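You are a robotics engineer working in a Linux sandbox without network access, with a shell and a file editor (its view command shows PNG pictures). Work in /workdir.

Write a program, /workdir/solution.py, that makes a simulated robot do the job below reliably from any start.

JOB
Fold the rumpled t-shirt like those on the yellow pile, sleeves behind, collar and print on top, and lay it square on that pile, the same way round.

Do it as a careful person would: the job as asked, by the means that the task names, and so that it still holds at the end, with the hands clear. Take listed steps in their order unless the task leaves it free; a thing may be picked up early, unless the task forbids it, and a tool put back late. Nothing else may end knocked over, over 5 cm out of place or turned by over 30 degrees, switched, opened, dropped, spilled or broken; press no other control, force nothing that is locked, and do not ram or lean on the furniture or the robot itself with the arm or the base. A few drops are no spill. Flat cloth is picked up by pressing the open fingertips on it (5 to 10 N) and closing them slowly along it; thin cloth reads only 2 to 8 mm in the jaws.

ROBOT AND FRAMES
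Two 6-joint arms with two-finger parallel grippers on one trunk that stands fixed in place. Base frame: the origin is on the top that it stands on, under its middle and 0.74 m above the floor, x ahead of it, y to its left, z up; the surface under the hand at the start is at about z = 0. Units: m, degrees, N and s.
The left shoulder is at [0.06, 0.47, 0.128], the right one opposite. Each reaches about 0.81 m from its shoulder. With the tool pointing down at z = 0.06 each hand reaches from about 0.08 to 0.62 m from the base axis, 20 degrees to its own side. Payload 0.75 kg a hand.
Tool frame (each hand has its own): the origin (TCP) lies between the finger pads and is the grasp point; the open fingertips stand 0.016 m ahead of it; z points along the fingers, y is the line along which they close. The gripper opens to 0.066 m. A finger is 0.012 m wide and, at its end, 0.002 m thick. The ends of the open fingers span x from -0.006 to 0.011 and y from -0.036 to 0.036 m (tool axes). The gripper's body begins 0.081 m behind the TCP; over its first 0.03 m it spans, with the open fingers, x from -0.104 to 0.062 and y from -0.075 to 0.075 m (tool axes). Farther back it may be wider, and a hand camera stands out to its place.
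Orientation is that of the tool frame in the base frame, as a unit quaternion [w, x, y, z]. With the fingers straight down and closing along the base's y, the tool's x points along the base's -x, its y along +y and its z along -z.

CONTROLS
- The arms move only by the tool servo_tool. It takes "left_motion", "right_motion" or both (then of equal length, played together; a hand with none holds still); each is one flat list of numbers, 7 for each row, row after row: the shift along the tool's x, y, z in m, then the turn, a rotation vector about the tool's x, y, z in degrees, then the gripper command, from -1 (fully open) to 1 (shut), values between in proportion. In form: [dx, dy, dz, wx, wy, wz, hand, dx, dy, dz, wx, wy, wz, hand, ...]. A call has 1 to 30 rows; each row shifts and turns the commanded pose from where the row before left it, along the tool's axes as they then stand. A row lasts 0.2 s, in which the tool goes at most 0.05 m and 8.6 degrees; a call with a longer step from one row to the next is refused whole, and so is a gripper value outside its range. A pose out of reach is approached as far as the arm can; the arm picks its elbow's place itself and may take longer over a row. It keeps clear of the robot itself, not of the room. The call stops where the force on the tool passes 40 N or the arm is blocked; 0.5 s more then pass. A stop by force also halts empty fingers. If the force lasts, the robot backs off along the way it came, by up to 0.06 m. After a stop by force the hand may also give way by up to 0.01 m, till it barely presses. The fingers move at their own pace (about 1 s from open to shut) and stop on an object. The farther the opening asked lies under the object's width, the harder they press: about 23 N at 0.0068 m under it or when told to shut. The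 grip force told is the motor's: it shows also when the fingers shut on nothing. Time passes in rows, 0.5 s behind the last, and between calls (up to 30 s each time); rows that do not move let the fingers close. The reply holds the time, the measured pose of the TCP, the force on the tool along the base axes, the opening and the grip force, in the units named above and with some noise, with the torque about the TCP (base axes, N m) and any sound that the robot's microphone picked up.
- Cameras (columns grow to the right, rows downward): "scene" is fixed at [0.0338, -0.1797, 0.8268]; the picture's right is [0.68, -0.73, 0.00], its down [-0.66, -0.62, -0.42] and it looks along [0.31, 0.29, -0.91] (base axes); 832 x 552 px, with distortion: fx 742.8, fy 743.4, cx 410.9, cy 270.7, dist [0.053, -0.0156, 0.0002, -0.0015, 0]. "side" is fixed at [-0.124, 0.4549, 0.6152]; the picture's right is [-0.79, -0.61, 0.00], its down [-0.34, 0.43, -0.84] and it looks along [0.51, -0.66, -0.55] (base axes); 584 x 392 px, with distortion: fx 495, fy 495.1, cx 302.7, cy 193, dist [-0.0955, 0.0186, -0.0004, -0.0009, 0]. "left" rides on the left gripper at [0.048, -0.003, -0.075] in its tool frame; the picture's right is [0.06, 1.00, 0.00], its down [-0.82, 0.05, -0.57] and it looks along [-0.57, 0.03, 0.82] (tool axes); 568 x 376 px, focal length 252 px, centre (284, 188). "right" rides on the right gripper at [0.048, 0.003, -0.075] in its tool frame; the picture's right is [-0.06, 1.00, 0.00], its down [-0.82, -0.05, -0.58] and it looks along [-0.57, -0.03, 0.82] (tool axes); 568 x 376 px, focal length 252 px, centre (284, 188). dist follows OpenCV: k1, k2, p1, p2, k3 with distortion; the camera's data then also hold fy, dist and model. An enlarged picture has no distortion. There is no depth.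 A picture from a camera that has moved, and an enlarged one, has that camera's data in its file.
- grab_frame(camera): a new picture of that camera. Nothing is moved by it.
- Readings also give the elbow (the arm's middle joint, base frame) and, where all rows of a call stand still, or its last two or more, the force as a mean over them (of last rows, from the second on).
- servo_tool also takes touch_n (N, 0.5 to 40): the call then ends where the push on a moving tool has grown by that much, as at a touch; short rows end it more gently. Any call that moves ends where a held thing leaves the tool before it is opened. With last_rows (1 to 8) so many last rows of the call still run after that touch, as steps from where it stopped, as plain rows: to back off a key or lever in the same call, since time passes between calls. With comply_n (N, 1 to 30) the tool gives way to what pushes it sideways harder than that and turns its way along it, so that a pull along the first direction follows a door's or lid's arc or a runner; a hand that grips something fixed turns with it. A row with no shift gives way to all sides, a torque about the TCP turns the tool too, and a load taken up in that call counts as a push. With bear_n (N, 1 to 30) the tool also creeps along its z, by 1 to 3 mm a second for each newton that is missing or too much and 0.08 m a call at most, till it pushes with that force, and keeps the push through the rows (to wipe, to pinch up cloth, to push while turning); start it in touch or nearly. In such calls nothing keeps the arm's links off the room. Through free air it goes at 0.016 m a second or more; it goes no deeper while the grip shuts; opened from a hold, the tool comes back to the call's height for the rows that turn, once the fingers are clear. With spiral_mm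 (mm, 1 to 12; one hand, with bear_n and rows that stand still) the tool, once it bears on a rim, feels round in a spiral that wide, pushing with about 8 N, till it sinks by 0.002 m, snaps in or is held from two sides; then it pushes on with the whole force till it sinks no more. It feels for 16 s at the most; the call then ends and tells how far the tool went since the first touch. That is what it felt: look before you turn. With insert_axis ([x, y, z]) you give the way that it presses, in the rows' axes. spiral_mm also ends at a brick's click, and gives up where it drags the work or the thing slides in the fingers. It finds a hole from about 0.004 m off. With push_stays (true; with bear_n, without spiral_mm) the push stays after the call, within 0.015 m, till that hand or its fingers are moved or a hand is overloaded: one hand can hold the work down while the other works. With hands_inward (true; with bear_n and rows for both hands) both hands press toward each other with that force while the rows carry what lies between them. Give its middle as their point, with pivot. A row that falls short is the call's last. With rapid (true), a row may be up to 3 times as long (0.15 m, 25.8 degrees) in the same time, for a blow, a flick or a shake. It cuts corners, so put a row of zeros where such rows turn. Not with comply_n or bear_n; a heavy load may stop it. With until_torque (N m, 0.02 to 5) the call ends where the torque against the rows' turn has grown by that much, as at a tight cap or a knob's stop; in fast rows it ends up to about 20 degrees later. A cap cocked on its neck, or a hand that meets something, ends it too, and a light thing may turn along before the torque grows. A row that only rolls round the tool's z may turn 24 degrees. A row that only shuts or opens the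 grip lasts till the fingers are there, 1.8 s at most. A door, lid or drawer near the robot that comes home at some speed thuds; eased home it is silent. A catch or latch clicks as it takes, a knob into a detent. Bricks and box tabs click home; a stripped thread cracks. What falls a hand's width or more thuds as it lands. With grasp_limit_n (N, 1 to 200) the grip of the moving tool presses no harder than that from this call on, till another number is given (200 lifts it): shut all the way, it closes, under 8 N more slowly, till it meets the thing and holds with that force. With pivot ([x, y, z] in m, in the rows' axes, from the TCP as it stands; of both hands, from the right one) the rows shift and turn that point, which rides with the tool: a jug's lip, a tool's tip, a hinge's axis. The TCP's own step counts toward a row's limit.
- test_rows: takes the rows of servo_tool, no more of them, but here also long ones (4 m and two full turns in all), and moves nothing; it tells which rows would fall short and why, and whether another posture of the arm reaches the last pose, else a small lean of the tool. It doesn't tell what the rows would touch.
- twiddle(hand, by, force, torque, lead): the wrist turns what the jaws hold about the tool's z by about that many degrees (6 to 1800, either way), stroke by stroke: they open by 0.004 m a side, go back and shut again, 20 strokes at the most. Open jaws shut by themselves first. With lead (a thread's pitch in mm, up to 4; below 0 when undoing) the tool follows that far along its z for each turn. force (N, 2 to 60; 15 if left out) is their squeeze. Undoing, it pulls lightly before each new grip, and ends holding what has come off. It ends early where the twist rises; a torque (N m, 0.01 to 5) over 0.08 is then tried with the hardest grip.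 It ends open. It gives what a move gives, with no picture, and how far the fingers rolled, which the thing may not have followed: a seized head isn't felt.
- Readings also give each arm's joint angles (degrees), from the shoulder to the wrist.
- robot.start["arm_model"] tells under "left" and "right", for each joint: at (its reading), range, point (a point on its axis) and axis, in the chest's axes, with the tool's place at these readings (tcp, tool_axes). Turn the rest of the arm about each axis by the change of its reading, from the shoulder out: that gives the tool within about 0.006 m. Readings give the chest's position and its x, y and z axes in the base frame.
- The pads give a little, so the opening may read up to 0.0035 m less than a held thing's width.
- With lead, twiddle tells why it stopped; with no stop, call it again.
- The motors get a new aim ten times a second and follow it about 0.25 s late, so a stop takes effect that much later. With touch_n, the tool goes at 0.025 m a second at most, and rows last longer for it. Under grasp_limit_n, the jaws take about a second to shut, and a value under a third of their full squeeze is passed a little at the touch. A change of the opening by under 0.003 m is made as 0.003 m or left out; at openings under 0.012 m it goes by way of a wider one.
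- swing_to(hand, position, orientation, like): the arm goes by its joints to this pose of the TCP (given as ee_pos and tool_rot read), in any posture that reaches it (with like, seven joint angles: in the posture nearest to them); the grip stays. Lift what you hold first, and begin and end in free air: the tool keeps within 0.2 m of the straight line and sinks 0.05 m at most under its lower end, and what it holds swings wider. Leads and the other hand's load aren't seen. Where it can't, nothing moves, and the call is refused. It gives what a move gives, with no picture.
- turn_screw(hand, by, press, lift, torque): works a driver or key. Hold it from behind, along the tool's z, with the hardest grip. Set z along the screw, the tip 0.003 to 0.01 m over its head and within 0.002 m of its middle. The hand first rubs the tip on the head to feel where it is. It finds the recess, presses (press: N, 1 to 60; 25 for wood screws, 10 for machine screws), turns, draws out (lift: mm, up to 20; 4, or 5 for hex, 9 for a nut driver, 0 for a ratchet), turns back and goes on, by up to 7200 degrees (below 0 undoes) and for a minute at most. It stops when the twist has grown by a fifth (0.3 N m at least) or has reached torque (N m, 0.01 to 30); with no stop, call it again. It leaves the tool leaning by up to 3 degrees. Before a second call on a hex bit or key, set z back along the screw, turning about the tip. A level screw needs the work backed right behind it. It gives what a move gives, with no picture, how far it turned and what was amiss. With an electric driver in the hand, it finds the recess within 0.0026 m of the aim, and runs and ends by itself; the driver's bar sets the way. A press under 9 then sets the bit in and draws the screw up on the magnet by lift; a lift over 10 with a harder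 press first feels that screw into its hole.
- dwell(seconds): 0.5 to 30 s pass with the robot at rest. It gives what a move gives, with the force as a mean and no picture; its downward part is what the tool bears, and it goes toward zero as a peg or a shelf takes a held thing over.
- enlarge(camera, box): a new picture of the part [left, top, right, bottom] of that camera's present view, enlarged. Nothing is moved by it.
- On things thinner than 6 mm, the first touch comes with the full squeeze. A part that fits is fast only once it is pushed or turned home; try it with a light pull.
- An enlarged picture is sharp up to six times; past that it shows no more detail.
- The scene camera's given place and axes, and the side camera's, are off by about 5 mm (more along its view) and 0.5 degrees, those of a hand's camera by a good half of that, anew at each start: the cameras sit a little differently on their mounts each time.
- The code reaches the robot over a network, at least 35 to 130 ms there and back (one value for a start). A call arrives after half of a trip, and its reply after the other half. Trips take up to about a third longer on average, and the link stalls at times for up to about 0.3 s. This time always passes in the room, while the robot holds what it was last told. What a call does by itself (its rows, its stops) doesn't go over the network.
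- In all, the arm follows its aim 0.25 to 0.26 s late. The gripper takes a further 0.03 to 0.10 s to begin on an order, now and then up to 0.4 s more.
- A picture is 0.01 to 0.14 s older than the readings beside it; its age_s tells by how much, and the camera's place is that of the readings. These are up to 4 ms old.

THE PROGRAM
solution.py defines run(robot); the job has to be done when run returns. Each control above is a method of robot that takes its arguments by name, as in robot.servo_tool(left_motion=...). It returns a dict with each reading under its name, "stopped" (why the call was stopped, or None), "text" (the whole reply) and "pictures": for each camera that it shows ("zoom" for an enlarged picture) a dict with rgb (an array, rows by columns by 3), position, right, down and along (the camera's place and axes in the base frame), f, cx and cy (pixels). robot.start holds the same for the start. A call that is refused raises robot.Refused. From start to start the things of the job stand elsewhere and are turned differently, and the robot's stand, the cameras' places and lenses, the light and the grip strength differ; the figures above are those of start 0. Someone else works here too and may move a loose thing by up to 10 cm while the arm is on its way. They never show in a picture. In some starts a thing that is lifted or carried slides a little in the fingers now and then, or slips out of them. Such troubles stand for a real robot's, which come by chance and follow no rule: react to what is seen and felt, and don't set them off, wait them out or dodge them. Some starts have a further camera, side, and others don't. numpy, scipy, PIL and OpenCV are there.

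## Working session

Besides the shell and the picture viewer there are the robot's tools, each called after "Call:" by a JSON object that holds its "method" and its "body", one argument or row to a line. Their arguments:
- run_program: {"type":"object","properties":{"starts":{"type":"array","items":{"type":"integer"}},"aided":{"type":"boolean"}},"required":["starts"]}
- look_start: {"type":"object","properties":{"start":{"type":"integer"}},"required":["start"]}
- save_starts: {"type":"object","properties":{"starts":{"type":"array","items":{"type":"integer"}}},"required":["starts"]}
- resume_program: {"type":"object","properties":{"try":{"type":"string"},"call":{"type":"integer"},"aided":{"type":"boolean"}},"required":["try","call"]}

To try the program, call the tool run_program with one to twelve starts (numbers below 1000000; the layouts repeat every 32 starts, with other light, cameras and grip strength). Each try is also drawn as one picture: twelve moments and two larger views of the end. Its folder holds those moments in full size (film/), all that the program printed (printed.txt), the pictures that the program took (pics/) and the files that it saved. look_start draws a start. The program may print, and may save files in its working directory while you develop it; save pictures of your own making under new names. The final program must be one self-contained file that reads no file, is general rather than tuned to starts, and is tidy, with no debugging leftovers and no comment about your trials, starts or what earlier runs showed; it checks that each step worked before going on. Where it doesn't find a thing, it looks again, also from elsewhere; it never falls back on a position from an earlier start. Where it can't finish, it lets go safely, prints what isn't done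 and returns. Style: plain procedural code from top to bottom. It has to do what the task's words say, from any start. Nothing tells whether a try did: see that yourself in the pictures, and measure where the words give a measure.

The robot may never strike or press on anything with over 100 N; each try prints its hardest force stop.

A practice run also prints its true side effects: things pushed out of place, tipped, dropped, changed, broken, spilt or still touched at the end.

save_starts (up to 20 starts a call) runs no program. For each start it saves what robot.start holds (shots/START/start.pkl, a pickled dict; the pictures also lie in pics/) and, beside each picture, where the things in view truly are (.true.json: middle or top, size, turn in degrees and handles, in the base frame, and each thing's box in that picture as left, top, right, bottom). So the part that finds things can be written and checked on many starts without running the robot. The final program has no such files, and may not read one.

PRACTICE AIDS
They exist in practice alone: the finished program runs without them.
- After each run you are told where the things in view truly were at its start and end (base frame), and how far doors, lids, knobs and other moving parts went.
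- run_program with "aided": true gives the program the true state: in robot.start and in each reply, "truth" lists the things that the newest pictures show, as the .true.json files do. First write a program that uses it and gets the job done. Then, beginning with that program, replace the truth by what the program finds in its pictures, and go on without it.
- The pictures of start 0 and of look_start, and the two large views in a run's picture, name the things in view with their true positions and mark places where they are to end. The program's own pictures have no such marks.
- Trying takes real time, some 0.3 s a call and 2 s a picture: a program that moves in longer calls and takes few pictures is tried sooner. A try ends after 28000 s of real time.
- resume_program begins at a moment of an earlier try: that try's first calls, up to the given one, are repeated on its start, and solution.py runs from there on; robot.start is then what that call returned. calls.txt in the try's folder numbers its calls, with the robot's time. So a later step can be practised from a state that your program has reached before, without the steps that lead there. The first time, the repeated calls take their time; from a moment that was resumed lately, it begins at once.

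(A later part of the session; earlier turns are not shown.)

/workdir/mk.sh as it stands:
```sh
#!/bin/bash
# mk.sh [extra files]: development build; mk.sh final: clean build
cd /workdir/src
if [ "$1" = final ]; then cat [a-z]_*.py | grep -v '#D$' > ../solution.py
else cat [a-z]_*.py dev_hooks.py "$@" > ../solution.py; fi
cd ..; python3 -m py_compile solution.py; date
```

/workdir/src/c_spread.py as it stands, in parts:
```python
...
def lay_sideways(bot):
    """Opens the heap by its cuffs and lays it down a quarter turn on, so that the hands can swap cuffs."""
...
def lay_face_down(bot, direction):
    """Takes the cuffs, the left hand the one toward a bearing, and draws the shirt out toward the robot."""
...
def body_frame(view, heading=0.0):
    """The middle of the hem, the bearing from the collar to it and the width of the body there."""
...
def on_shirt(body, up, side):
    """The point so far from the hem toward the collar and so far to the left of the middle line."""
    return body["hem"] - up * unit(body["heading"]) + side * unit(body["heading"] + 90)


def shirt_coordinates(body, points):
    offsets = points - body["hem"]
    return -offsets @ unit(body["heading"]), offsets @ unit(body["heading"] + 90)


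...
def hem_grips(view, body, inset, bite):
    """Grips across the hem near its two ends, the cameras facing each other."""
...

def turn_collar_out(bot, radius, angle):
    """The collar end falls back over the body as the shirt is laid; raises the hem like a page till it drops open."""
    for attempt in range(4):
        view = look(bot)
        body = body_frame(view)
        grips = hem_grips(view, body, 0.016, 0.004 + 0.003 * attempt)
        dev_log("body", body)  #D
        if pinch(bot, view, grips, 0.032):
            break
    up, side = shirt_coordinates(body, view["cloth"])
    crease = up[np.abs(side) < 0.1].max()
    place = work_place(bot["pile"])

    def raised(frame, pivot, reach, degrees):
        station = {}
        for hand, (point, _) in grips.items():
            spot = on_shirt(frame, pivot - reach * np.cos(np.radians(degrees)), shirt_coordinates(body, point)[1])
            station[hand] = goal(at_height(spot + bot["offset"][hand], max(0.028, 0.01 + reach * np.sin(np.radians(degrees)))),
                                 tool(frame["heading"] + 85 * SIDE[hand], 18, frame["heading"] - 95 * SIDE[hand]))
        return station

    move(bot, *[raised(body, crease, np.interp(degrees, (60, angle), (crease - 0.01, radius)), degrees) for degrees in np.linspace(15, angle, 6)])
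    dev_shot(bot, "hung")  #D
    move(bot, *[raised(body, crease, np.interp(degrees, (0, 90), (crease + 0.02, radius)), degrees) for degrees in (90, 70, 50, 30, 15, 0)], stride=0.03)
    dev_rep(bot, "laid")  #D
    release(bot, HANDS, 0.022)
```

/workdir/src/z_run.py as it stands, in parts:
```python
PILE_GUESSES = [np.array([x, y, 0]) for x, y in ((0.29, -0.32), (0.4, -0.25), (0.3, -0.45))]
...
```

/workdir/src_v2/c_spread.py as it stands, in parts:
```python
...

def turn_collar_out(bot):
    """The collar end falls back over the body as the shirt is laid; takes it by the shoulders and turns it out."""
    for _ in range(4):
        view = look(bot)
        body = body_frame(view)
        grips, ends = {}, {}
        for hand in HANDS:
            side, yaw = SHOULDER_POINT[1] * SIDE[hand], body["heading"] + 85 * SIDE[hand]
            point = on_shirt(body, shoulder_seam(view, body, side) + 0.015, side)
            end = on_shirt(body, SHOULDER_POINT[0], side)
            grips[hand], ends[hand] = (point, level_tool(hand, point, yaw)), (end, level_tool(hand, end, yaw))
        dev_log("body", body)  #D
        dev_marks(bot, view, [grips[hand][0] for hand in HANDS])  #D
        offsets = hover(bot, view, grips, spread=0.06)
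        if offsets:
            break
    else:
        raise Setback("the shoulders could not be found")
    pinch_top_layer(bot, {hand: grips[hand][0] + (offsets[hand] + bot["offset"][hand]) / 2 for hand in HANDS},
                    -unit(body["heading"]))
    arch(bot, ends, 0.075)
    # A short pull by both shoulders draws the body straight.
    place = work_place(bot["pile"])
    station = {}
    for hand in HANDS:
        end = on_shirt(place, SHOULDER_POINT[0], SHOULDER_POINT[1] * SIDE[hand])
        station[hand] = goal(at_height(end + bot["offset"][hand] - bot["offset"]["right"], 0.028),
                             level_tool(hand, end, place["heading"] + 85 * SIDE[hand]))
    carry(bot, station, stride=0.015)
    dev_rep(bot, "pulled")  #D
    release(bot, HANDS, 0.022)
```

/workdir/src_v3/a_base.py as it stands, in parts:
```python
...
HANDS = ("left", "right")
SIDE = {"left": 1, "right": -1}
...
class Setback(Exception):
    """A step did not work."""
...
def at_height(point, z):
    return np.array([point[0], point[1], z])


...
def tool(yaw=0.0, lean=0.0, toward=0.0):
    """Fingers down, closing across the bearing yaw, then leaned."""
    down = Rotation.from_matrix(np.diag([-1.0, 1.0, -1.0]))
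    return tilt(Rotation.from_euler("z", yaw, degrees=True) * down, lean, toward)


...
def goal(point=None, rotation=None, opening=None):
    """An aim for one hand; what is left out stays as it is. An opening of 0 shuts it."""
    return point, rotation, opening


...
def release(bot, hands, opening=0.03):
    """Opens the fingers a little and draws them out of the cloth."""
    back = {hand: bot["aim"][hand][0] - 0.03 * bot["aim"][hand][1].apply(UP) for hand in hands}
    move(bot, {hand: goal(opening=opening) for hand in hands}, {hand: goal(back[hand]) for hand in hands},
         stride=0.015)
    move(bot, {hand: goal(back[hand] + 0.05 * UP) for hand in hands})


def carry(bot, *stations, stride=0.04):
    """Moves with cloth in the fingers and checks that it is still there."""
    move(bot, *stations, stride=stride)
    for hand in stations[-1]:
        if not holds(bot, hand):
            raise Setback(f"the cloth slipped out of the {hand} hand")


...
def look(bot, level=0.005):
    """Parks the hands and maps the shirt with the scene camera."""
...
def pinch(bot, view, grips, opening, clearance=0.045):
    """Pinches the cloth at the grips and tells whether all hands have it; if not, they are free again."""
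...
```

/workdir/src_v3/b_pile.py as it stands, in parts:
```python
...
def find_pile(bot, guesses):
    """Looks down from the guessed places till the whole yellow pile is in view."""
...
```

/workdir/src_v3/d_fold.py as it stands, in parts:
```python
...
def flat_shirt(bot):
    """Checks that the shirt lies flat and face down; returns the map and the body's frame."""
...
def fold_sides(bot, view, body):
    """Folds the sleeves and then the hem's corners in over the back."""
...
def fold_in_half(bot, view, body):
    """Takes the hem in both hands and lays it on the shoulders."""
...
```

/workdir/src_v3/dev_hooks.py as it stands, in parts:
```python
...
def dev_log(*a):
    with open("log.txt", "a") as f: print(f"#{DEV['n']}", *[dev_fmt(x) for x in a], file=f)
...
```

```bash
cd /workdir; cat src/d_fold.py src/e_lay.py src/z_run.py src/dev_hooks.py; cat src/exp4.txt; cat sheet.py
```

```text
# ---------------------------------------------------------------- folding

def follow(body, old, new):
    """The body's frame moved along with the part of the outline that two maps share."""
    nearness = np.exp(-0.5 * (ndimage.distance_transform_edt(~(new["mask"] ^ ndimage.binary_erosion(new["mask"]))) / 2) ** 2)
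    nearness = np.pad(nearness, 60).astype(np.float32)
    outline, best = outline_of(old) - body["hem"], (-1, None, None)
    for turn in sorted(np.arange(-20, 20.1, 1.0), key=abs):
        turned = Rotation.from_euler("z", turn, degrees=True).apply(outline) + body["hem"]
        cells = np.round((turned - new["points"][0, 0])[:, :2] / CELL).astype(int)
        corner = cells.min(0)
        stamp = np.zeros(np.ptp(cells, axis=0) + 1, np.float32)
        stamp[tuple((cells - corner).T)] = 1 / len(cells)
        _, score, _, (column, row) = cv2.minMaxLoc(cv2.matchTemplate(nearness, stamp, cv2.TM_CCORR))
        if score > best[0] + 0.01:
            best = (score, turn, CELL * np.append(np.array([row, column]) - 60 - corner, 0))
    dev_log("follow", *best)  #D
    if best[0] < 0.3:
        raise Setback("the shirt has lost its shape")
    return {**body, "hem": body["hem"] + best[2], "heading": body["heading"] + best[1]}


def flat_shirt(bot):
    """Checks that the shirt lies flat and face down; returns the map and the body's frame."""
    view = look(bot)
    body = body_frame(view, 0)
    up, side = shirt_coordinates(body, view["cloth"])
    body["length"] = up[np.abs(side) < 0.08].max()
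    dev_log("flat", body, side.min(), side.max())  #D
    return view, body


def fold_hem_corner(bot, hand, view, body, attempt):
    point = hem_corner(view, body, SIDE[hand], 0.002 + 0.003 * attempt)
    if not pinch(bot, view, {hand: (point, level_tool(hand, point, body["heading"]))}, 0.026):
        return False
    end = on_shirt(body, 0.014, SIDE[hand] * (HEM_WIDTH + 0.015 - BODY_WIDTH / 2))
    fold_over(bot, {hand: (end, tool(body["heading"], 25, body["heading"] + 90 * SIDE[hand]))}, 0.04, steps=8)
    return True


def fold_sleeve(bot, hand, view, body, attempt):
    outward = body["heading"] + 90 * SIDE[hand]
    point = tip(view["cloth"], outward, 0.012) - (0.002 + 0.004 * attempt) * unit(outward)
    if not pinch(bot, view, {hand: (point, level_tool(hand, point, body["heading"]))}, 0.026):
        return False
    up, side = shirt_coordinates(body, point)
    end = on_shirt(body, min(up, 0.29), SIDE[hand] * (CHEST_WIDTH + 0.015) - side)
    fold_over(bot, {hand: (end, tool(body["heading"]))}, 0.08, end_z=0.032)
    return True


HEM_WIDTH = 0.162
CHEST_WIDTH = 0.168


def fold_sides(bot, view, body):
    """Folds the sleeves and then the hem's corners in over the back."""
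    for fold in (fold_sleeve, fold_hem_corner):
        for hand in HANDS:
            for attempt in range(4):
                done = fold(bot, hand, view, body, attempt)
                old, view = view, look(bot)
                body = follow(body, old, view)
                if done:
                    break
            else:
                raise Setback("a side could not be pinched")
    up, side = shirt_coordinates(body, view["cloth"])  #D
    dev_log("strip", *[[side[np.abs(up - u) < 0.005].max(), side[np.abs(up - u) < 0.005].min()] for u in (0.02, 0.1, 0.2, 0.3)], up.min(), up.max())  #D
    return view, body


def fold_in_half(bot, view, body):
    """Takes the hem in both hands and lays it on the shoulders."""
    for attempt in range(4):
        up, side = shirt_coordinates(body, view["cloth"])
        grips, ends = {}, {}
        for hand in HANDS:
            across = SIDE[hand] * ((SIDE[hand] * side[up < 0.03]).max() - 0.02)
            point = on_shirt(body, up[np.abs(side - across) < 0.008].min() + 0.004 + 0.003 * attempt, across)
            yaw, end = body["heading"] + 85 * SIDE[hand], on_shirt(body, 0.335, across)
            grips[hand], ends[hand] = (point, level_tool(hand, point, yaw, 18)), (end, level_tool(hand, end, yaw, 18))
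        if pinch(bot, view, grips, 0.036):
            fold_over(bot, ends, 0.12, end_z=0.04, steps=14)
            return
        old, view = view, look(bot)
        body = follow(body, old, view)
    raise Setback("the hem could not be pinched")


# ---------------------------------------------------------------- laying it on the pile

def measure_pile(bot):
    """Finds the pile again and looks closely at its two near corners."""
    pile = find_pile(bot, [bot["pile"]["middle"], *PILE_GUESSES])
    seen, corners = {}, {}
    for hand in HANDS:
        seen[hand] = (pile["middle"] - pile["length"] / 2 * unit(pile["heading"])
                      + SIDE[hand] * pile["width"] / 2 * unit(pile["heading"] + 90))
        above = at_height(seen[hand] + [0.03, -0.01 * SIDE[hand], 0], pile["top"] + 0.06)
        outward = above - SHOULDER["right"]
        above[:2] += max(0.17 - np.hypot(*outward[:2]), 0) * unit(bearing(outward))[:2]
        move(bot, {"right": goal(above + 0.05 * UP, tool(0, 15, 180))}, {"right": goal(above)})
        offset = find_offset(bot, "right", pile["view"], seen[hand], np.zeros(3))
        if offset is None:
            raise Setback("the pile's corners are not to be seen")
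        corners[hand] = seen[hand] + offset
    move(bot, {"right": goal(above + 0.1 * UP)})
    edge = corners["left"] - corners["right"]
    heading = bearing(edge) - 90
    middle = (corners["left"] + corners["right"]) / 2 + pile["length"] / 2 * unit(heading)
    bot["pile"] = {**pile, "middle": middle, "heading": heading, "width": np.linalg.norm(edge)}
    dev_log("pile fine", bot["pile"], "top est", 0.385 - 0.325 * np.linalg.norm(edge) / pile["width"])  #D


def take_by_the_fold(bot):
    """Pinches the two far corners of the folded shirt; returns the bearing of its fold's normal."""
    for attempt in range(4):
        view = look(bot, 0.012)
        box = rectangle(view["cloth"])
        out = (view["cloth"] - box["middle"]) @ unit(box["heading"])
        side = (view["cloth"] - box["middle"]) @ unit(box["heading"] + 90)
        slope, end = edge_line(side, out, np.arange(-0.06, 0.061, 0.01))
        heading = box["heading"] - np.degrees(np.arctan(slope))
        grips = {}
        for hand, yaw, lean in (("left", -90, 40), ("right", -88, 30)):
            across = SIDE[hand] * ((SIDE[hand] * side[np.abs(out - end + 0.02) < 0.012]).max() - 0.014)
            point = (box["middle"] + (end + slope * across - 0.006 - 0.003 * attempt) * unit(box["heading"])
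                     + across * unit(box["heading"] + 90))
            grips[hand] = (point, level_tool(hand, point, heading + yaw, lean))
        dev_log("packet", box, heading)  #D
        dev_marks(bot, view, [grips[hand][0] for hand in HANDS])  #D
        if pinch(bot, view, grips, 0.04, clearance=0.055):
            return grips["left"][0] - grips["right"][0]
    raise Setback("the folded shirt could not be pinched")


def lay_on_pile(bot):
    """Lifts the folded shirt by its fold and draws it onto the pile from the far side, print up."""
    line = take_by_the_fold(bot)
    pile, span = bot["pile"], np.linalg.norm(line)
    apart = bot["offset"]["left"] - bot["offset"]["right"]

    def hold(left, heading, leans):
        outward = bearing(left - SHOULDER["left"])
        return {"left": goal(left, tool(heading - 90, leans[0], outward if leans[0] > 40 else heading - 90)),
                "right": goal(left - apart + span * unit(heading - 90), tool(heading - 88, leans[1], heading + 90))}

    start, heading = bot["aim"]["left"][0], bearing(line) - 90
    carry(bot, *[hold(at_height(start, z) - back * unit(heading), heading, (40, 30))
                 for back, z in ((0.005, 0.08), (0.04, 0.16), (0.06, 0.24), (0.04, 0.30))], stride=0.025)
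    corner = (pile["middle"] + apart - (pile["length"] / 2 - 0.02) * unit(pile["heading"])
              + span / 2 * unit(pile["heading"] + 90))
    stations = []
    for beyond, height in ((0.2, 0.23), (0.195, 0.19), (0.15, 0.155), (0.10, 0.12), (0.06, 0.09), (0.025, 0.055), (0, 0.03)):
        # Where the left arm falls short, the shirt comes in at a slant and is swung straight on the way.
        for slant in np.arange(0, 60, 0.5):
            left = at_height(corner + beyond * unit(pile["heading"] + slant), pile["top"] + height)
            if np.linalg.norm(left - SHOULDER["left"]) < 0.79:
                break
        dev_log("station", left, slant)  #D
        stations.append(hold(left, pile["heading"] + slant / 2, (45, 10)))
    carry(bot, stations[0], stride=0.025)
    dev_rep(bot, "over")  #D
    carry(bot, *stations[1:], stride=0.02)
    dev_rep(bot, "laid")  #D
    release(bot, HANDS)


PILE_GUESSES = [np.array([x, y, 0]) for x, y in ((0.29, -0.32), (0.4, -0.25), (0.3, -0.45))]


def begin(robot):
    bot = {"robot": robot, "reading": robot.start, "cameras": list(robot.start["pictures"]),
           "offset": {hand: np.zeros(3) for hand in HANDS}, "looks": {hand: 0 for hand in HANDS}}
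    bot["aim"] = {hand: (position(bot, hand), orientation(bot, hand), FULL_OPENING) for hand in HANDS}
    return bot


def work(bot):
    bot["pile"] = find_pile(bot, PILE_GUESSES)
    lay_sideways(bot)
    lay_face_down(bot, 0)
    turn_collar_out(bot)
    view, body = flat_shirt(bot)
    view, body = fold_sides(bot, view, body)
    fold_in_half(bot, view, body)
    park(bot)
    measure_pile(bot)
    lay_on_pile(bot)
    park(bot)
    view_from_above(bot, bot["pile"]["view"]["cloth"].mean(0), 0.075)
    dev_log("END", DEV["truth"])


def run(robot):
    bot = begin(robot)
    try:
        work(bot)
    except Exception as e:
        import traceback
        dev_log(traceback.format_exc())
        print(repr(e), traceback.extract_tb(e.__traceback__)[2].name)


# ======== development hooks
import pickle
DEV = {"n": 0, "k": 0, "truth": None}
def dev_fmt(v):
    if isinstance(v, np.ndarray): return str(np.round(v, 4).tolist())
    if isinstance(v, (float, np.floating)): return f"{v:.4f}"
    if isinstance(v, dict): return "{" + " ".join(f"{k}={dev_fmt(x)}" for k, x in v.items() if k not in ("view", "camera")) + "}"
    if isinstance(v, (list, tuple)): return "[" + " ".join(dev_fmt(x) for x in v) + "]"
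    return str(v)
def dev_log(*a):
    with open("log.txt", "a") as f: print(f"#{DEV['n']}", *[dev_fmt(x) for x in a], file=f)
def dev_call(bot, reply):
    DEV["n"] += 1
    t = [t for t in reply.get("truth") or [] if t["name"] == "yellow t-shirt"]
    if t: DEV["truth"] = t[0]
    head = reply["text"].split("clock")[0].strip()
    if "left_ee_pos" in reply and (head or reply["stopped"]): dev_log("NOTE", reply["stopped"], head[:300].replace("\n", " | "))
def dev_rep(bot, tag):
    r = bot["reading"]
    dev_log(tag, f"t={r['clock']}", *[f"{h[0]}: p={r[h+'_ee_pos']} e={dev_fmt(position(bot,h)-bot['aim'][h][0])} F={r[h+'_wrist_force']} gap={r[h+'_finger_gap']};" for h in HANDS])
def dev_pinch(bot, pts):
    r = bot["reading"]
    dev_log("pinch", f"t={r['clock']}", *[f"{h[0]}: p={r[h+'_ee_pos']} miss={dev_fmt((position(bot,h)-p)[:2])} Fz={r[h+'_wrist_force'][2]} gap={r[h+'_finger_gap']};" for h, p in pts.items()])
def dev_image(bot, tag, im):
    DEV["k"] += 1
    cv2.imwrite(f"d{DEV['k']:02d}_{DEV['n']:03d}_{tag}.png", np.ascontiguousarray(np.clip(im, 0, 255).astype(np.uint8)[::-1, ::-1, ::-1]))
def dev_draw(view, pts=()):
    im = view["colours"].copy()
    im[view["mask"] ^ ndimage.binary_erosion(view["mask"])] = (255, 0, 255)
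    for p in pts:
        i, j = np.round((p[:2] - view["points"][0, 0, :2]) / CELL).astype(int)
        cv2.circle(im, (int(j), int(i)), 2, (255, 0, 0), -1)
    return im[:, 100:]
def dev_view(bot, view):
    t = DEV["truth"]
    dev_log("look", f"t={bot['reading']['clock']}", "err", bot["offset"], *(["own", t["own_corners"], "neck", t["neck"], t["lies_open"], t["top_z"]] if t else []))
    dev_image(bot, "look", dev_draw(view))
    with open(f"state_{DEV['n']:03d}.pkl", "wb") as f:
        pickle.dump({k: ({a: b for a, b in v.items() if a != "view"} if k == "pile" else v) for k, v in bot.items() if k not in ("robot", "reading")}, f)
def dev_marks(bot, view, pts): dev_image(bot, "marks", dev_draw(view, pts))
def dev_match(bot, hand, colours, inside, mapped, best, score, shift, point, expected):
    im = colours * (0.4 + 0.6 * inside[..., None]); n = im.shape[0]
    m = mapped[best[0]:best[0] + n, best[1]:best[1] + n]
    im[m ^ ndimage.binary_erosion(m, border_value=1)] = (255, 0, 255)
    cv2.circle(im, (int(n // 2 + shift[1] / CELL), int(n // 2 + shift[0] / CELL)), 1, (255, 0, 0), -1)
    dev_log("match", hand, point[:2], "shift", shift, "total", shift + expected[:2], "score", float(score))
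    dev_image(bot, "match_" + hand[0], cv2.resize(im, (240, 240), interpolation=cv2.INTER_NEAREST))

STARTS={0: [0.034, -0.18, 0.827], 1: [0.118, -0.062, 0.84], 2: [0.09, -0.075, 1.126], 3: [0.082, 0.245, 0.841], 4: [0.123, 0.183, 0.867], 5: [0.023, 0.111, 0.885], 6: [0.121, -0.018, 0.852], 7: [0.036, -0.157, 1.06], 8: [0.265, 0.063, 0.86], 9: [0.027, -0.13, 0.803], 10: [0.07, -0.081, 0.821], 11: [0.191, 0.188, 0.916], 12: [-0.026, 0.156, 0.808], 13: [0.123, -0.011, 0.881], 14: [0.07, 0.204, 0.866], 15: [0.106, 0.035, 0.858], 16: [0.05, 0.151, 0.876], 17: [0.118, 0.139, 0.867], 18: [0.091, 0.147, 0.911], 19: [0.142, -0.205, 1.075], 20: [0.078, 0.196, 0.859], 21: [0.088, 0.053, 0.837], 22: [0.054, 0.066, 1.064], 23: [0.079, -0.069, 0.842], 24: [0.094, -0.123, 1.034], 25: [0.111, 0.05, 0.882], 26: [0.006, 0.14, 0.844], 27: [0.087, -0.006, 1.071], 28: [0.046, 0.017, 0.844], 29: [-0.013, 0.004, 1.085], 30: [0.018, 0.079, 0.856], 31: [0.102, 0.166, 0.868]}
def dev_start(bot):
    p = np.array(bot['robot'].start['pictures']['scene']['position'])
    return min(STARTS, key=lambda k: np.linalg.norm(p - STARTS[k]))

def dev_shot(bot, tag):
    cam = picture(bot, "side" if "side" in bot["cameras"] and tag != "hung" else "scene")
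    p = project(cam, (position(bot, "left") + position(bot, "right")) / 2 - [0.03, 0, 0.05]).astype(int)
    r = 170 if cam["rgb"].shape[1] > 700 else 110
    im = np.pad(cam["rgb"], ((400, 400), (400, 400), (0, 0)))[p[1] + 400 - r:p[1] + 400 + r, p[0] + 400 - r:p[0] + 400 + r]
    if im.size: dev_image(bot, tag, im[::-1, ::-1])

def work(bot):
    variant = {1: 0, 3: 0, 7: 1, 14: 1, 22: 2, 30: 2}[dev_start(bot)]
    bot["pile"] = find_pile(bot, PILE_GUESSES)
    lay_sideways(bot)
    lay_face_down(bot, 0)
    turn_collar_out(bot, *((0.255, 115), (0.29, 112), (0.32, 105))[variant])
    flat_shirt(bot)
#!/usr/bin/env python3
# sheet.py run regex height [starts...] : one row of dev images per start
import sys,glob,re,cv2,numpy as np
run,pat,H=sys.argv[1],sys.argv[2],int(sys.argv[3])
if run=='last': run=sorted(glob.glob('runs/*'))[-1].split('/')[1][:3]
ds=sorted(glob.glob(f'runs/{run}_*'),key=lambda d:int(d.split('start')[1]))
if sys.argv[4:]: ds=[d for d in ds if d.split('start')[1] in sys.argv[4:]]
W=1900;rows=[];cur=[]
for d in ds:
    ims=[]
    for f in sorted(glob.glob(d+'/d*.png')):
        if not re.search(pat,f.split('/')[-1]): continue
        im=cv2.imread(f);im=cv2.resize(im,(int(im.shape[1]*H/im.shape[0]),H),interpolation=cv2.INTER_AREA if H<im.shape[0] else cv2.INTER_CUBIC)
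        cv2.putText(im,d.split('start')[1]+':'+f.split('/')[-1][1:-4],(2,12),0,.42,(255,255,255),1);ims.append(im)
    if cur and sum(i.shape[1] for i in cur+ims)>W: rows.append(cur);cur=[]
    for im in ims:
        if sum(i.shape[1] for i in cur)+im.shape[1]>W: rows.append(cur);cur=[]
        cur.append(im)
rows.append(cur);rows=[np.hstack(r) for r in rows if r];w=max(r.shape[1] for r in rows)
cv2.imwrite('v/a.png',np.vstack([np.pad(r,((0,2),(0,w-r.shape[1]),(0,0))) for r in rows]))
```

View /workdir/start0/pics/000_scene.png

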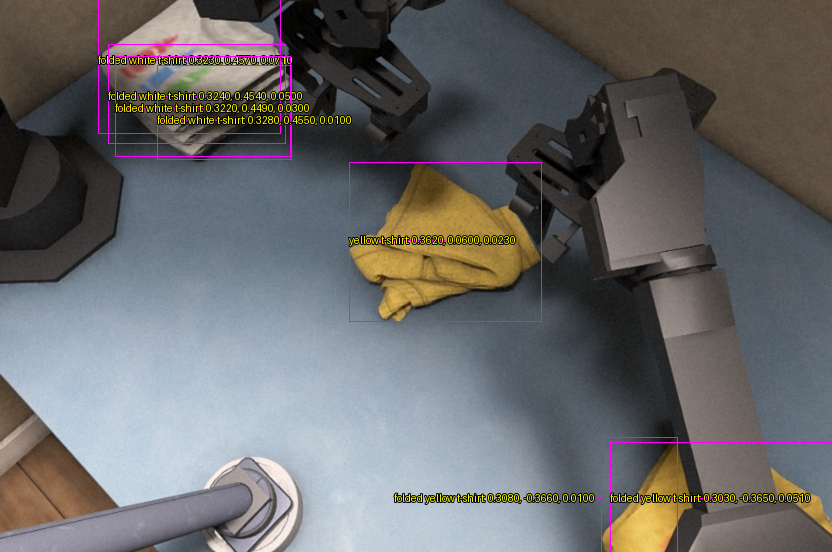

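```bash
cd /workdir; ls runs | tail -40; cat shots/0/pics/*scene.true.json 2>/dev/null | head -80; ls shots/0 shots/0/pics
```

```text
028_start22
028_start3
028_start45
028_start7
029_start1
029_start14
029_start22
029_start3
029_start30
029_start41
029_start45
029_start7
030_start1
030_start14
030_start22
030_start3
030_start30
030_start7
031_start1
031_start14
031_start3
031_start30
032_start1
032_start13
032_start22
032_start3
033_start1
033_start13
033_start14
033_start22
033_start3
033_start30
033_start7
033_start9
034_start1
034_start14
034_start22
034_start3
034_start30
034_start7
{"time_s": 0.0, "things": [{"name": "yellow t-shirt", "centre": [0.362, 0.06, 0.023], "corners": [[0.246, 0.051, 0.013], [0.435, -0.036, 0.005], [0.438, 0.15, 0.004], [0.279, 0.138, 0.023]], "top_z": 0.06, "own_corners": [[0.44, 0.106, 0.002], [0.356, 0.14, 0.015], [0.282, 0.127, 0.011], [0.426, -0.026, 0.001]], "lies_open": 0.24, "neck": [0.249, 0.06, 0.015], "box": [349, 162, 541, 321]}, {"name": "folded yellow t-shirt", "centre": [0.303, -0.365, 0.051], "size": [0.18, 0.199, 0.02], "yaw": -90.0, "tilt": 0, "foot_top_z": [0.041, 0.061], "box": [610, 442, 843, 558]}, {"name": "folded white t-shirt", "centre": [0.323, 0.457, 0.071], "size": [0.18, 0.199, 0.02], "yaw": -91.0, "tilt": 0, "foot_top_z": [0.058, 0.083], "box": [98, -7, 280, 133]}, {"name": "folded white t-shirt", "centre": [0.324, 0.454, 0.05], "size": [0.18, 0.199, 0.02], "yaw": -90.0, "tilt": 0, "foot_top_z": [0.038, 0.063], "box": [108, 44, 285, 143]}, {"name": "folded yellow t-shirt", "centre": [0.303, -0.371, 0.03], "size": [0.18, 0.199, 0.02], "yaw": -89.0, "tilt": 0, "foot_top_z": [0.018, 0.043]}, {"name": "folded white t-shirt", "centre": [0.322, 0.449, 0.03], "size": [0.18, 0.199, 0.02], "yaw": -89.0, "tilt": 0, "foot_top_z":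 [0.02, 0.041], "box": [115, 56, 290, 156]}, {"name": "folded yellow t-shirt", "centre": [0.308, -0.366, 0.01], "size": [0.18, 0.199, 0.02], "yaw": -91.0, "tilt": 0, "foot_top_z": [-0.002, 0.022], "box": [601, 437, 677, 556]}, {"name": "folded white t-shirt", "centre": [0.328, 0.455, 0.01], "size": [0.18, 0.199, 0.02], "yaw": -91.0, "tilt": 0, "foot_top_z": [0.0, 0.02], "box": [157, 65, 291, 159]}]}shots/0:
pics
start.pkl

shots/0/pics:
000_left.json
000_left.png
000_left.true.json
000_right.json
000_right.png
000_right.true.json
000_scene.json
000_scene.png
000_scene.true.json
000_side.json
000_side.png
000_side.true.json
```

```bash
cd /workdir; cp -r src src_v4; python3 - <<'E'
import re
s=open('src/c_spread.py').read()
i=s.index('def turn_collar_out')
s=s[:i]+'''def turn_collar_out(bot):
    """The collar end falls back over the body as the shirt is laid; raises the hem like a page till it drops open."""
    for attempt in range(4):
        view = look(bot)
        body = body_frame(view)
        grips = hem_grips(view, body, 0.016, 0.004 + 0.003 * attempt)
        dev_log("body", body)  #D
        if pinch(bot, view, grips, 0.032):
            break
    else:
        raise Setback("the hem could not be pinched")
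    up, side = shirt_coordinates(body, view["cloth"])
    crease = up[np.abs(side) < 0.1].max()
    dev_log("crease", crease)  #D

    def raised(radius, degrees):
        station = {}
        for hand, (point, _) in grips.items():
            spot = on_shirt(body, crease - radius * np.cos(np.radians(degrees)), shirt_coordinates(body, point)[1])
            yaw = body["heading"] + 85 * SIDE[hand]
            station[hand] = goal(at_height(spot + bot["offset"][hand], max(0.028, 0.01 + radius * np.sin(np.radians(degrees)))),
                                 tool(yaw, 18, yaw + 180))
        return station

    carry(bot, *[raised(np.interp(degrees, (60, 115), (crease - 0.01, 0.255)), degrees) for degrees in range(15, 116, 20)])
    carry(bot, *[raised(np.interp(degrees, (0, 90), (crease + 0.02, 0.255)), degrees) for degrees in (90, 70, 50, 30, 15, 0)],
          stride=0.03)
    release(bot, HANDS, 0.022)
'''
open('src/c_spread.py','w').write(s)
E
cat > src/exp5.txt <<'E'

def work(bot):
    bot["pile"] = find_pile(bot, PILE_GUESSES)
    lay_sideways(bot)
    lay_face_down(bot, 0)
    turn_collar_out(bot)
    view, body = flat_shirt(bot)
    view, body = fold_sides(bot, view, body)
    fold_in_half(bot, view, body)
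    look(bot, 0.012)
E
./mk.sh exp5.txt; cat runs/029_start1/log.txt | tail -22
```

```text
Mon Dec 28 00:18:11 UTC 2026
#110 match right [0.4785, -0.0252] shift [0.0, 0.002] total [0.011, 0.002] score 0.9739
#115 pinch t=163.9 l: p=[0.5124, 0.0732, 0.0189] miss=[-0.0006, -0.0024] Fz=13.2 gap=0.0022; r: p=[0.4907, -0.02, 0.019] miss=[0.0012, 0.0032] Fz=6.3 gap=0.003;
#116 folded t=169.3 l: p=[0.2006, 0.117, 0.0442] e=[0.0035, 0.0004, 0.0042] F=[2.3, -1.0, 6.2] gap=0.0022; r: p=[0.1798, 0.0216, 0.0503] e=[0.0016, 0.0035, 0.0103] F=[1.2, 4.2, 4.5] gap=0.003;
#121 pile [0.3092, -0.3146, 0.0] 2.6630 0.1869 0.1708 0.0400
#123 match right [0.2119, -0.2336] shift [-0.004, 0.004] total [-0.004, 0.004] score 0.9831
#125 match right [0.2199, -0.4043] shift [-0.01, -0.006] total [-0.01, -0.006] score 0.9816
#126 pile fine {middle=[0.3023, -0.3189, 0.0] heading=0.6144 length=0.1869 width=0.1807 top=0.0600} top est 0.0413
#128 look t=182.2 err {left=[0.015, -0.01, 0.0] right=[0.011, 0.001, 0.0]} own [[0.1870 0.1050 0.0170] [0.1710 0.0250 0.0090] [0.2870 0.0600 0.0120] [0.2340 0.0280 0.0060]] neck [0.1670 0.0620 0.0020] 0.2600 0.0470
#128 packet {middle=[0.2423, 0.0624, 0.0] heading=-7.5946 length=0.1897 width=0.1828} -10.4682
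#130 match left [0.3417, 0.1273] shift [-0.002, 0.01] total [0.013, 0.0] score 0.9536
#131 match right [0.3135, -0.0251] shift [-0.002, -0.002] total [0.009, -0.001] score 0.9763
#136 pinch t=191.9 l: p=[0.3538, 0.1279, 0.0148] miss=[-0.0009, 0.0006] Fz=4.7 gap=0.0019; r: p=[0.3208, -0.0246, 0.0198] miss=[-0.0017, 0.0015] Fz=9.5 gap=0.0033;
#137 station [0.4283, -0.2087, 0.29] 10.5000
#137 station [0.4251, -0.2197, 0.25] 7.5000
#137 station [0.382, -0.2456, 0.215] 0.0000
#137 station [0.3321, -0.2462, 0.18] 0.0000
#137 station [0.2921, -0.2466, 0.15] 0.0000
#137 station [0.2571, -0.247, 0.115] 0.0000
#137 station [0.2321, -0.2472, 0.09] 0.0000
#138 over t=199.8 l: p=[0.4299, -0.2092, 0.2837] e=[0.0016, -0.0005, -0.0063] F=[-11.7, 23.8, -3.7] gap=0.0015; r: p=[0.436, -0.3589, 0.2887] e=[-0.0041, -0.0011, -0.0013] F=[-15.9, -2.8, -12.2] gap=0.0026;
#139 laid t=204.7 l: p=[0.2431, -0.2476, 0.082] e=[0.011, -0.0004, -0.008] F=[8.6, -23.6, 2.4] gap=0.0015; r: p=[0.2317, -0.3954, 0.0907] e=[0.002, 0.0018, 0.0007] F=[11.2, 1.2, 2.8] gap=0.0026;
#144 END {name=yellow t-shirt centre=[0.3240 -0.3300 0.0730] corners=[[0.2250 -0.4010 0.0800] [0.3910 -0.4330 0.0430] [0.4180 -0.2340 0.0500] [0.2440 -0.2560 0.0760]] top_z=0.1020 own_corners=[[0.3610 -0.2530 0.0720] [0.3410 -0.4030 0.0600] [0.3930 -0.3290 0.0630] [0.4100 -0.3340 0.0610]] lies_open=0.3000 neck=[0.4210 -0.3430 0.0460]}
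```

Call:
{"method": "run_program", "body": {
  "starts": [0,1,3,7,9,14,22,30],
  "aided": true
}}

```text
start 0: the program ran to its end; ended at 197 s after 127 calls; force stops 0; side effects: none; picture: runs/035_start0/film.png
truly, at the start (base frame, m): yellow t-shirt middle [0.362, 0.06, 0.023], its own corners (two of the hem, then the upper outer ends) [[0.44, 0.106, 0.002], [0.356, 0.14, 0.015], [0.282, 0.127, 0.011], [0.426, -0.026, 0.001]], the middle of its top edge [0.249, 0.06, 0.015], 24% lying open; folded yellow t-shirt middle [0.303, -0.365, 0.051], turned -90.0 degrees; folded white t-shirt middle [0.323, 0.457, 0.071], turned -91.0 degrees; folded white t-shirt middle [0.324, 0.454, 0.05], turned -90.0 degrees; folded yellow t-shirt middle [0.303, -0.371, 0.03], turned -89.0 degrees; folded white t-shirt middle [0.322, 0.449, 0.03], turned -89.0 degrees; folded yellow t-shirt middle [0.308, -0.366, 0.01], turned -91.0 degrees; folded white t-shirt middle [0.328, 0.455, 0.01], turned -91.0 degrees
truly, at the end (base frame, m): yellow t-shirt middle [0.358, 0.007, 0.007], its own corners (two of the hem, then the upper outer ends) [[0.536, 0.037, 0.011], [0.562, -0.046, 0.008], [0.266, 0.039, 0.024], [0.279, -0.035, 0.016]], the middle of its top edge [0.184, -0.014, 0.002], 55% lying open; folded white t-shirt middle [0.323, 0.457, 0.071], turned -91.0 degrees; folded white t-shirt middle [0.324, 0.454, 0.05], turned -90.0 degrees; folded yellow t-shirt middle [0.303, -0.365, 0.051], turned -90.0 degrees; folded white t-shirt middle [0.322, 0.449, 0.03], turned -89.0 degrees; folded yellow t-shirt middle [0.303, -0.371, 0.03], turned -89.0 degrees; folded white t-shirt middle [0.328, 0.455, 0.01], turned -91.0 degrees; folded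 yellow t-shirt middle [0.308, -0.366, 0.01], turned -91.0 degrees; caddy cross wall middle [0.455, -0.763, 0.037], turned 0.0 degrees; marker plate middle [0.335, -0.79, 0.008], turned -90.0 degrees
Setback('a side could not be pinched') fold_sides

start 1: the program ran to its end; ended at 169 s after 108 calls; force stops 0; side effects: none; picture: runs/035_start1/film.png
truly, at the start (base frame, m): yellow t-shirt middle [0.313, 0.096, 0.023], its own corners (two of the hem, then the upper outer ends) [[0.404, 0.09, 0.002], [0.353, 0.166, 0.015], [0.285, 0.197, 0.011], [0.318, -0.011, 0.001]], the middle of its top edge [0.22, 0.159, 0.015], 24% lying open; folded yellow t-shirt middle [0.303, -0.315, 0.051], turned -90.0 degrees; folded yellow t-shirt middle [0.303, -0.321, 0.03], turned -89.0 degrees; folded white t-shirt middle [0.323, 0.507, 0.071], turned -91.0 degrees; folded yellow t-shirt middle [0.308, -0.316, 0.01], turned -91.0 degrees; folded white t-shirt middle [0.324, 0.504, 0.05], turned -90.0 degrees; folded white t-shirt middle [0.322, 0.499, 0.03], turned -89.0 degrees; folded white t-shirt middle [0.328, 0.505, 0.01], turned -91.0 degrees
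truly, at the end (base frame, m): yellow t-shirt middle [0.288, 0.036, 0.014], its own corners (two of the hem, then the upper outer ends) [[0.212, 0.093, 0.017], [0.199, -0.025, 0.029], [0.273, 0.074, 0.02], [0.267, 0.002, 0.005]], the middle of its top edge [0.189, 0.036, 0.002], 29% lying open; folded white t-shirt middle [0.323, 0.507, 0.071], turned -91.0 degrees; folded white t-shirt middle [0.324, 0.504, 0.05], turned -90.0 degrees; folded yellow t-shirt middle [0.303, -0.315, 0.051], turned -90.0 degrees; folded white t-shirt middle [0.322, 0.499, 0.03], turned -89.0 degrees; folded yellow t-shirt middle [0.303, -0.321, 0.03], turned -89.0 degrees; folded white t-shirt middle [0.328, 0.505, 0.01], turned -91.0 degrees; folded yellow t-shirt middle [0.308, -0.316, 0.01], turned -91.0 degrees; caddy cross wall middle [0.455, -0.713, 0.037], turned 0.0 degrees; marker plate middle [0.335, -0.74, 0.008], turned -90.0 degrees; caddy cross wall middle [0.455, -0.751, 0.037], turned 0.0 degrees; pink memo block middle [0.245, -0.78, 0.039], turned -90.0 degrees; cross wall holder middle [0.455, -0.77, 0.008], turned -90.0 degrees

start 3: the program ran to its end; ended at 66 s after 41 calls; force stops 0; side effects: gift tee is still touched; picture: runs/035_start3/film.png
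truly, at the start (base frame, m): yellow t-shirt middle [0.351, 0.094, 0.023], its own corners (two of the hem, then the upper outer ends) [[0.442, 0.082, 0.002], [0.396, 0.161, 0.015], [0.329, 0.196, 0.011], [0.35, -0.014, 0.001]], the middle of its top edge [0.262, 0.162, 0.015], 24% lying open; folded yellow t-shirt middle [0.303, -0.315, 0.051], turned -90.0 degrees; folded yellow t-shirt middle [0.303, -0.321, 0.03], turned -89.0 degrees; folded yellow t-shirt middle [0.308, -0.316, 0.01], turned -91.0 degrees; folded white t-shirt middle [0.323, 0.507, 0.071], turned -91.0 degrees; folded white t-shirt middle [0.324, 0.504, 0.05], turned -90.0 degrees; folded white t-shirt middle [0.322, 0.499, 0.03], turned -89.0 degrees; folded white t-shirt middle [0.328, 0.505, 0.01], turned -91.0 degrees
truly, at the end (base frame, m): yellow t-shirt middle [0.176, 0.009, 0.074], its own corners (two of the hem, then the upper outer ends) [[0.106, 0.153, 0.22], [0.135, -0.139, 0.224], [0.229, -0.17, 0.002], [0.193, 0.226, 0.005]], the middle of its top edge [0.195, -0.005, 0.002], 38% lying open; folded yellow t-shirt middle [0.303, -0.315, 0.051], turned -90.0 degrees; folded yellow t-shirt middle [0.303, -0.321, 0.03], turned -89.0 degrees; folded yellow t-shirt middle [0.308, -0.316, 0.01], turned -91.0 degrees
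Setback('a move ended early (out of reach)') turn_collar_out

start 7: the program ran to its end; ended at 64 s after 40 calls; force stops 0; side effects: gift tee is still touched; picture: runs/035_start7/film.png
truly, at the start (base frame, m): yellow t-shirt middle [0.313, 0.035, 0.023], its own corners (two of the hem, then the upper outer ends) [[0.403, 0.046, 0.002], [0.339, 0.111, 0.015], [0.266, 0.128, 0.011], [0.338, -0.07, 0.001]], the middle of its top edge [0.21, 0.079, 0.015], 24% lying open; folded white t-shirt middle [0.273, 0.507, 0.071], turned -91.0 degrees; folded yellow t-shirt middle [0.253, -0.315, 0.051], turned -90.0 degrees; folded white t-shirt middle [0.274, 0.504, 0.05], turned -90.0 degrees; folded yellow t-shirt middle [0.253, -0.321, 0.03], turned -89.0 degrees; folded white t-shirt middle [0.272, 0.499, 0.03], turned -89.0 degrees; folded yellow t-shirt middle [0.258, -0.316, 0.01], turned -91.0 degrees; caddy cross wall middle [0.405, -0.713, 0.037], turned 0.0 degrees; folded white t-shirt middle [0.278, 0.505, 0.01], turned -91.0 degrees; caddy cross wall middle [0.405, -0.751, 0.037], turned 0.0 degrees; marker plate middle [0.285, -0.74, 0.008], turned -90.0 degrees; cross wall holder middle [0.405, -0.77, 0.008], turned -90.0 degrees; pink memo block middle [0.195, -0.78, 0.039], turned -90.0 degrees
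truly, at the end (base frame, m): yellow t-shirt middle [0.202, 0.155, 0.071], its own corners (two of the hem, then the upper outer ends) [[0.192, 0.287, 0.247], [0.155, 0.029, 0.22], [0.174, -0.058, 0.004], [0.247, 0.34, 0.013]], the middle of its top edge [0.212, 0.134, 0.002], 28% lying open; folded white t-shirt middle [0.273, 0.507, 0.071], turned -91.0 degrees; folded white t-shirt middle [0.274, 0.504, 0.05], turned -90.0 degrees; folded white t-shirt middle [0.272, 0.499, 0.03], turned -89.0 degrees; folded white t-shirt middle [0.278, 0.505, 0.01], turned -91.0 degrees; folded yellow t-shirt middle [0.253, -0.315, 0.051], turned -90.0 degrees; folded yellow t-shirt middle [0.253, -0.321, 0.03], turned -89.0 degrees; folded yellow t-shirt middle [0.258, -0.316, 0.01], turned -91.0 degrees
Setback('a move ended early (out of reach)') turn_collar_out

start 9: the program ran to its end; ended at 157 s after 100 calls; force stops 0; side effects: gift tee is still touched; picture: runs/035_start9/film.png
truly, at the start (base frame, m): yellow t-shirt middle [0.292, 0.055, 0.023], its own corners (two of the hem, then the upper outer ends) [[0.383, 0.062, 0.002], [0.322, 0.13, 0.015], [0.25, 0.151, 0.011], [0.312, -0.05, 0.001]], the middle of its top edge [0.191, 0.104, 0.015], 24% lying open; folded yellow t-shirt middle [0.303, -0.365, 0.051], turned -90.0 degrees; folded yellow t-shirt middle [0.303, -0.371, 0.03], turned -89.0 degrees; folded white t-shirt middle [0.323, 0.457, 0.071], turned -91.0 degrees; folded yellow t-shirt middle [0.308, -0.366, 0.01], turned -91.0 degrees; folded white t-shirt middle [0.324, 0.454, 0.05], turned -90.0 degrees; folded white t-shirt middle [0.322, 0.449, 0.03], turned -89.0 degrees; folded white t-shirt middle [0.328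, 0.455, 0.01], turned -91.0 degrees
truly, at the end (base frame, m): yellow t-shirt middle [0.337, 0.034, 0.009], its own corners (two of the hem, then the upper outer ends) [[0.47, 0.075, 0.059], [0.518, 0.008, 0.018], [0.248, 0.049, 0.026], [0.248, 0.006, 0.007]], the middle of its top edge [0.165, 0.033, 0.002], 52% lying open; folded yellow t-shirt middle [0.303, -0.365, 0.051], turned -90.0 degrees; folded yellow t-shirt middle [0.308, -0.366, 0.01], turned -91.0 degrees; folded yellow t-shirt middle [0.303, -0.371, 0.03], turned -89.0 degrees; folded white t-shirt middle [0.322, 0.449, 0.03], turned -89.0 degrees; folded white t-shirt middle [0.324, 0.454, 0.05], turned -90.0 degrees; folded white t-shirt middle [0.328, 0.455, 0.01], turned -91.0 degrees; folded white t-shirt middle [0.323, 0.457, 0.071], turned -91.0 degrees
Setback('a move ended early (stopped in row 5 (right hand): the held thing left the tool; the commanded pose is now the measured one)') fold_in_half

start 14: the program ran to its end; ended at 69 s after 41 calls; force stops 0; side effects: gift tee is still touched; picture: runs/035_start14/film.png
truly, at the start (base frame, m): yellow t-shirt middle [0.321, 0.13, 0.023], its own corners (two of the hem, then the upper outer ends) [[0.412, 0.133, 0.002], [0.353, 0.204, 0.015], [0.282, 0.227, 0.011], [0.336, 0.024, 0.001]], the middle of its top edge [0.221, 0.183, 0.015], 24% lying open; folded white t-shirt middle [0.323, 0.507, 0.071], turned -91.0 degrees; folded white t-shirt middle [0.324, 0.504, 0.05], turned -90.0 degrees; folded white t-shirt middle [0.322, 0.499, 0.03], turned -89.0 degrees; folded white t-shirt middle [0.328, 0.505, 0.01], turned -91.0 degrees; folded yellow t-shirt middle [0.303, -0.315, 0.051], turned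 -90.0 degrees; folded yellow t-shirt middle [0.303, -0.321, 0.03], turned -89.0 degrees; folded yellow t-shirt middle [0.308, -0.316, 0.01], turned -91.0 degrees
truly, at the end (base frame, m): yellow t-shirt middle [0.176, 0.101, 0.071], its own corners (two of the hem, then the upper outer ends) [[0.134, 0.237, 0.23], [0.108, -0.029, 0.218], [0.188, -0.115, 0.001], [0.219, 0.301, 0.008]], the middle of its top edge [0.217, 0.074, 0.002], 38% lying open; folded white t-shirt middle [0.323, 0.507, 0.071], turned -91.0 degrees; folded white t-shirt middle [0.324, 0.504, 0.05], turned -90.0 degrees; folded white t-shirt middle [0.322, 0.499, 0.03], turned -89.0 degrees; folded yellow t-shirt middle [0.303, -0.315, 0.051], turned -90.0 degrees; folded yellow t-shirt middle [0.303, -0.321, 0.03], turned -89.0 degrees; folded white t-shirt middle [0.328, 0.505, 0.01], turned -91.0 degrees; folded yellow t-shirt middle [0.308, -0.316, 0.01], turned -91.0 degrees
Setback('a move ended early (stopped in row 17 (left hand): the arm was blocked (upper arm on something outside); the commanded pose is now the measured one)') turn_collar_out

start 22: the program ran to its end; ended at 66 s after 42 calls; force stops 0; side effects: gift tee is still touched; picture: runs/035_start22/film.png
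truly, at the start (base frame, m): yellow t-shirt middle [0.291, 0.158, 0.023], its own corners (two of the hem, then the upper outer ends) [[0.364, 0.212, 0.002], [0.276, 0.238, 0.015], [0.204, 0.217, 0.011], [0.364, 0.079, 0.001]], the middle of its top edge [0.179, 0.146, 0.015], 24% lying open; caddy cross wall middle [0.405, -0.663, 0.037], turned 0.0 degrees; caddy cross wall middle [0.405, -0.701, 0.037], turned 0.0 degrees; folded yellow t-shirt middle [0.253, -0.265, 0.051], turned -90.0 degrees; folded yellow t-shirt middle [0.253, -0.271, 0.03], turned -89.0 degrees; folded yellow t-shirt middle [0.258, -0.266, 0.01], turned -91.0 degrees; marker plate middle [0.285, -0.69, 0.008], turned -90.0 degrees; cross wall holder middle [0.405, -0.72, 0.008], turned -90.0 degrees; folded white t-shirt middle [0.273, 0.557, 0.071], turned -91.0 degrees; folded white t-shirt middle [0.274, 0.554, 0.05], turned -90.0 degrees; folded white t-shirt middle [0.272, 0.549, 0.03], turned -89.0 degrees; folded white t-shirt middle [0.278, 0.555, 0.01], turned -91.0 degrees
truly, at the end (base frame, m): yellow t-shirt middle [0.205, 0.128, 0.067], its own corners (two of the hem, then the upper outer ends) [[0.184, 0.278, 0.236], [0.144, -0.002, 0.226], [0.184, -0.09, 0.013], [0.256, 0.338, 0.006]], the middle of its top edge [0.205, 0.126, 0.027], 32% lying open; folded yellow t-shirt middle [0.253, -0.265, 0.051], turned -90.0 degrees; folded white t-shirt middle [0.273, 0.557, 0.071], turned -91.0 degrees; folded yellow t-shirt middle [0.253, -0.271, 0.03], turned -89.0 degrees; folded white t-shirt middle [0.274, 0.554, 0.05], turned -90.0 degrees; folded white t-shirt middle [0.272, 0.549, 0.03], turned -89.0 degrees; folded yellow t-shirt middle [0.258, -0.266, 0.01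], turned -91.0 degrees; folded white t-shirt middle [0.278, 0.555, 0.01], turned -91.0 degrees
Setback('a move ended early (out of reach)') turn_collar_out

start 30: the program ran to its end; ended at 203 s after 131 calls; force stops 0; side effects: none; picture: runs/035_start30/film.png
truly, at the start (base frame, m): yellow t-shirt middle [0.333, 0.052, 0.023], its own corners (two of the hem, then the upper outer ends) [[0.423, 0.056, 0.002], [0.365, 0.126, 0.015], [0.293, 0.149, 0.011], [0.349, -0.054, 0.001]], the middle of its top edge [0.233, 0.104, 0.015], 24% lying open; folded yellow t-shirt middle [0.303, -0.315, 0.051], turned -90.0 degrees; folded yellow t-shirt middle [0.303, -0.321, 0.03], turned -89.0 degrees; folded white t-shirt middle [0.323, 0.507, 0.071], turned -91.0 degrees; folded yellow t-shirt middle [0.308, -0.316, 0.01], turned -91.0 degrees; folded white t-shirt middle [0.324, 0.504, 0.05], turned -90.0 degrees; folded white t-shirt middle [0.322, 0.499, 0.03], turned -89.0 degrees; folded white t-shirt middle [0.328, 0.505, 0.01], turned -91.0 degrees
truly, at the end (base frame, m): yellow t-shirt middle [0.293, 0.059, 0.014], its own corners (two of the hem, then the upper outer ends) [[0.204, 0.071, 0.022], [0.204, 0.027, 0.016], [0.288, 0.103, 0.016], [0.275, 0.031, 0.012]], the middle of its top edge [0.198, 0.069, 0.002], 27% lying open; folded white t-shirt middle [0.323, 0.507, 0.071], turned -91.0 degrees; folded white t-shirt middle [0.324, 0.504, 0.05], turned -90.0 degrees; folded yellow t-shirt middle [0.303, -0.315, 0.051], turned -90.0 degrees; folded white t-shirt middle [0.322, 0.499, 0.03], turned -89.0 degrees; folded yellow t-shirt middle [0.303, -0.321, 0.03], turned -89.0 degrees; folded white t-shirt middle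 [0.328, 0.505, 0.01], turned -91.0 degrees; folded yellow t-shirt middle [0.308, -0.316, 0.01], turned -91.0 degrees; caddy cross wall middle [0.455, -0.713, 0.037], turned 0.0 degrees; marker plate middle [0.335, -0.74, 0.008], turned -90.0 degrees; caddy cross wall middle [0.455, -0.751, 0.037], turned 0.0 degrees; pink memo block middle [0.245, -0.78, 0.039], turned -90.0 degrees; cross wall holder middle [0.455, -0.77, 0.008], turned -90.0 degrees
```

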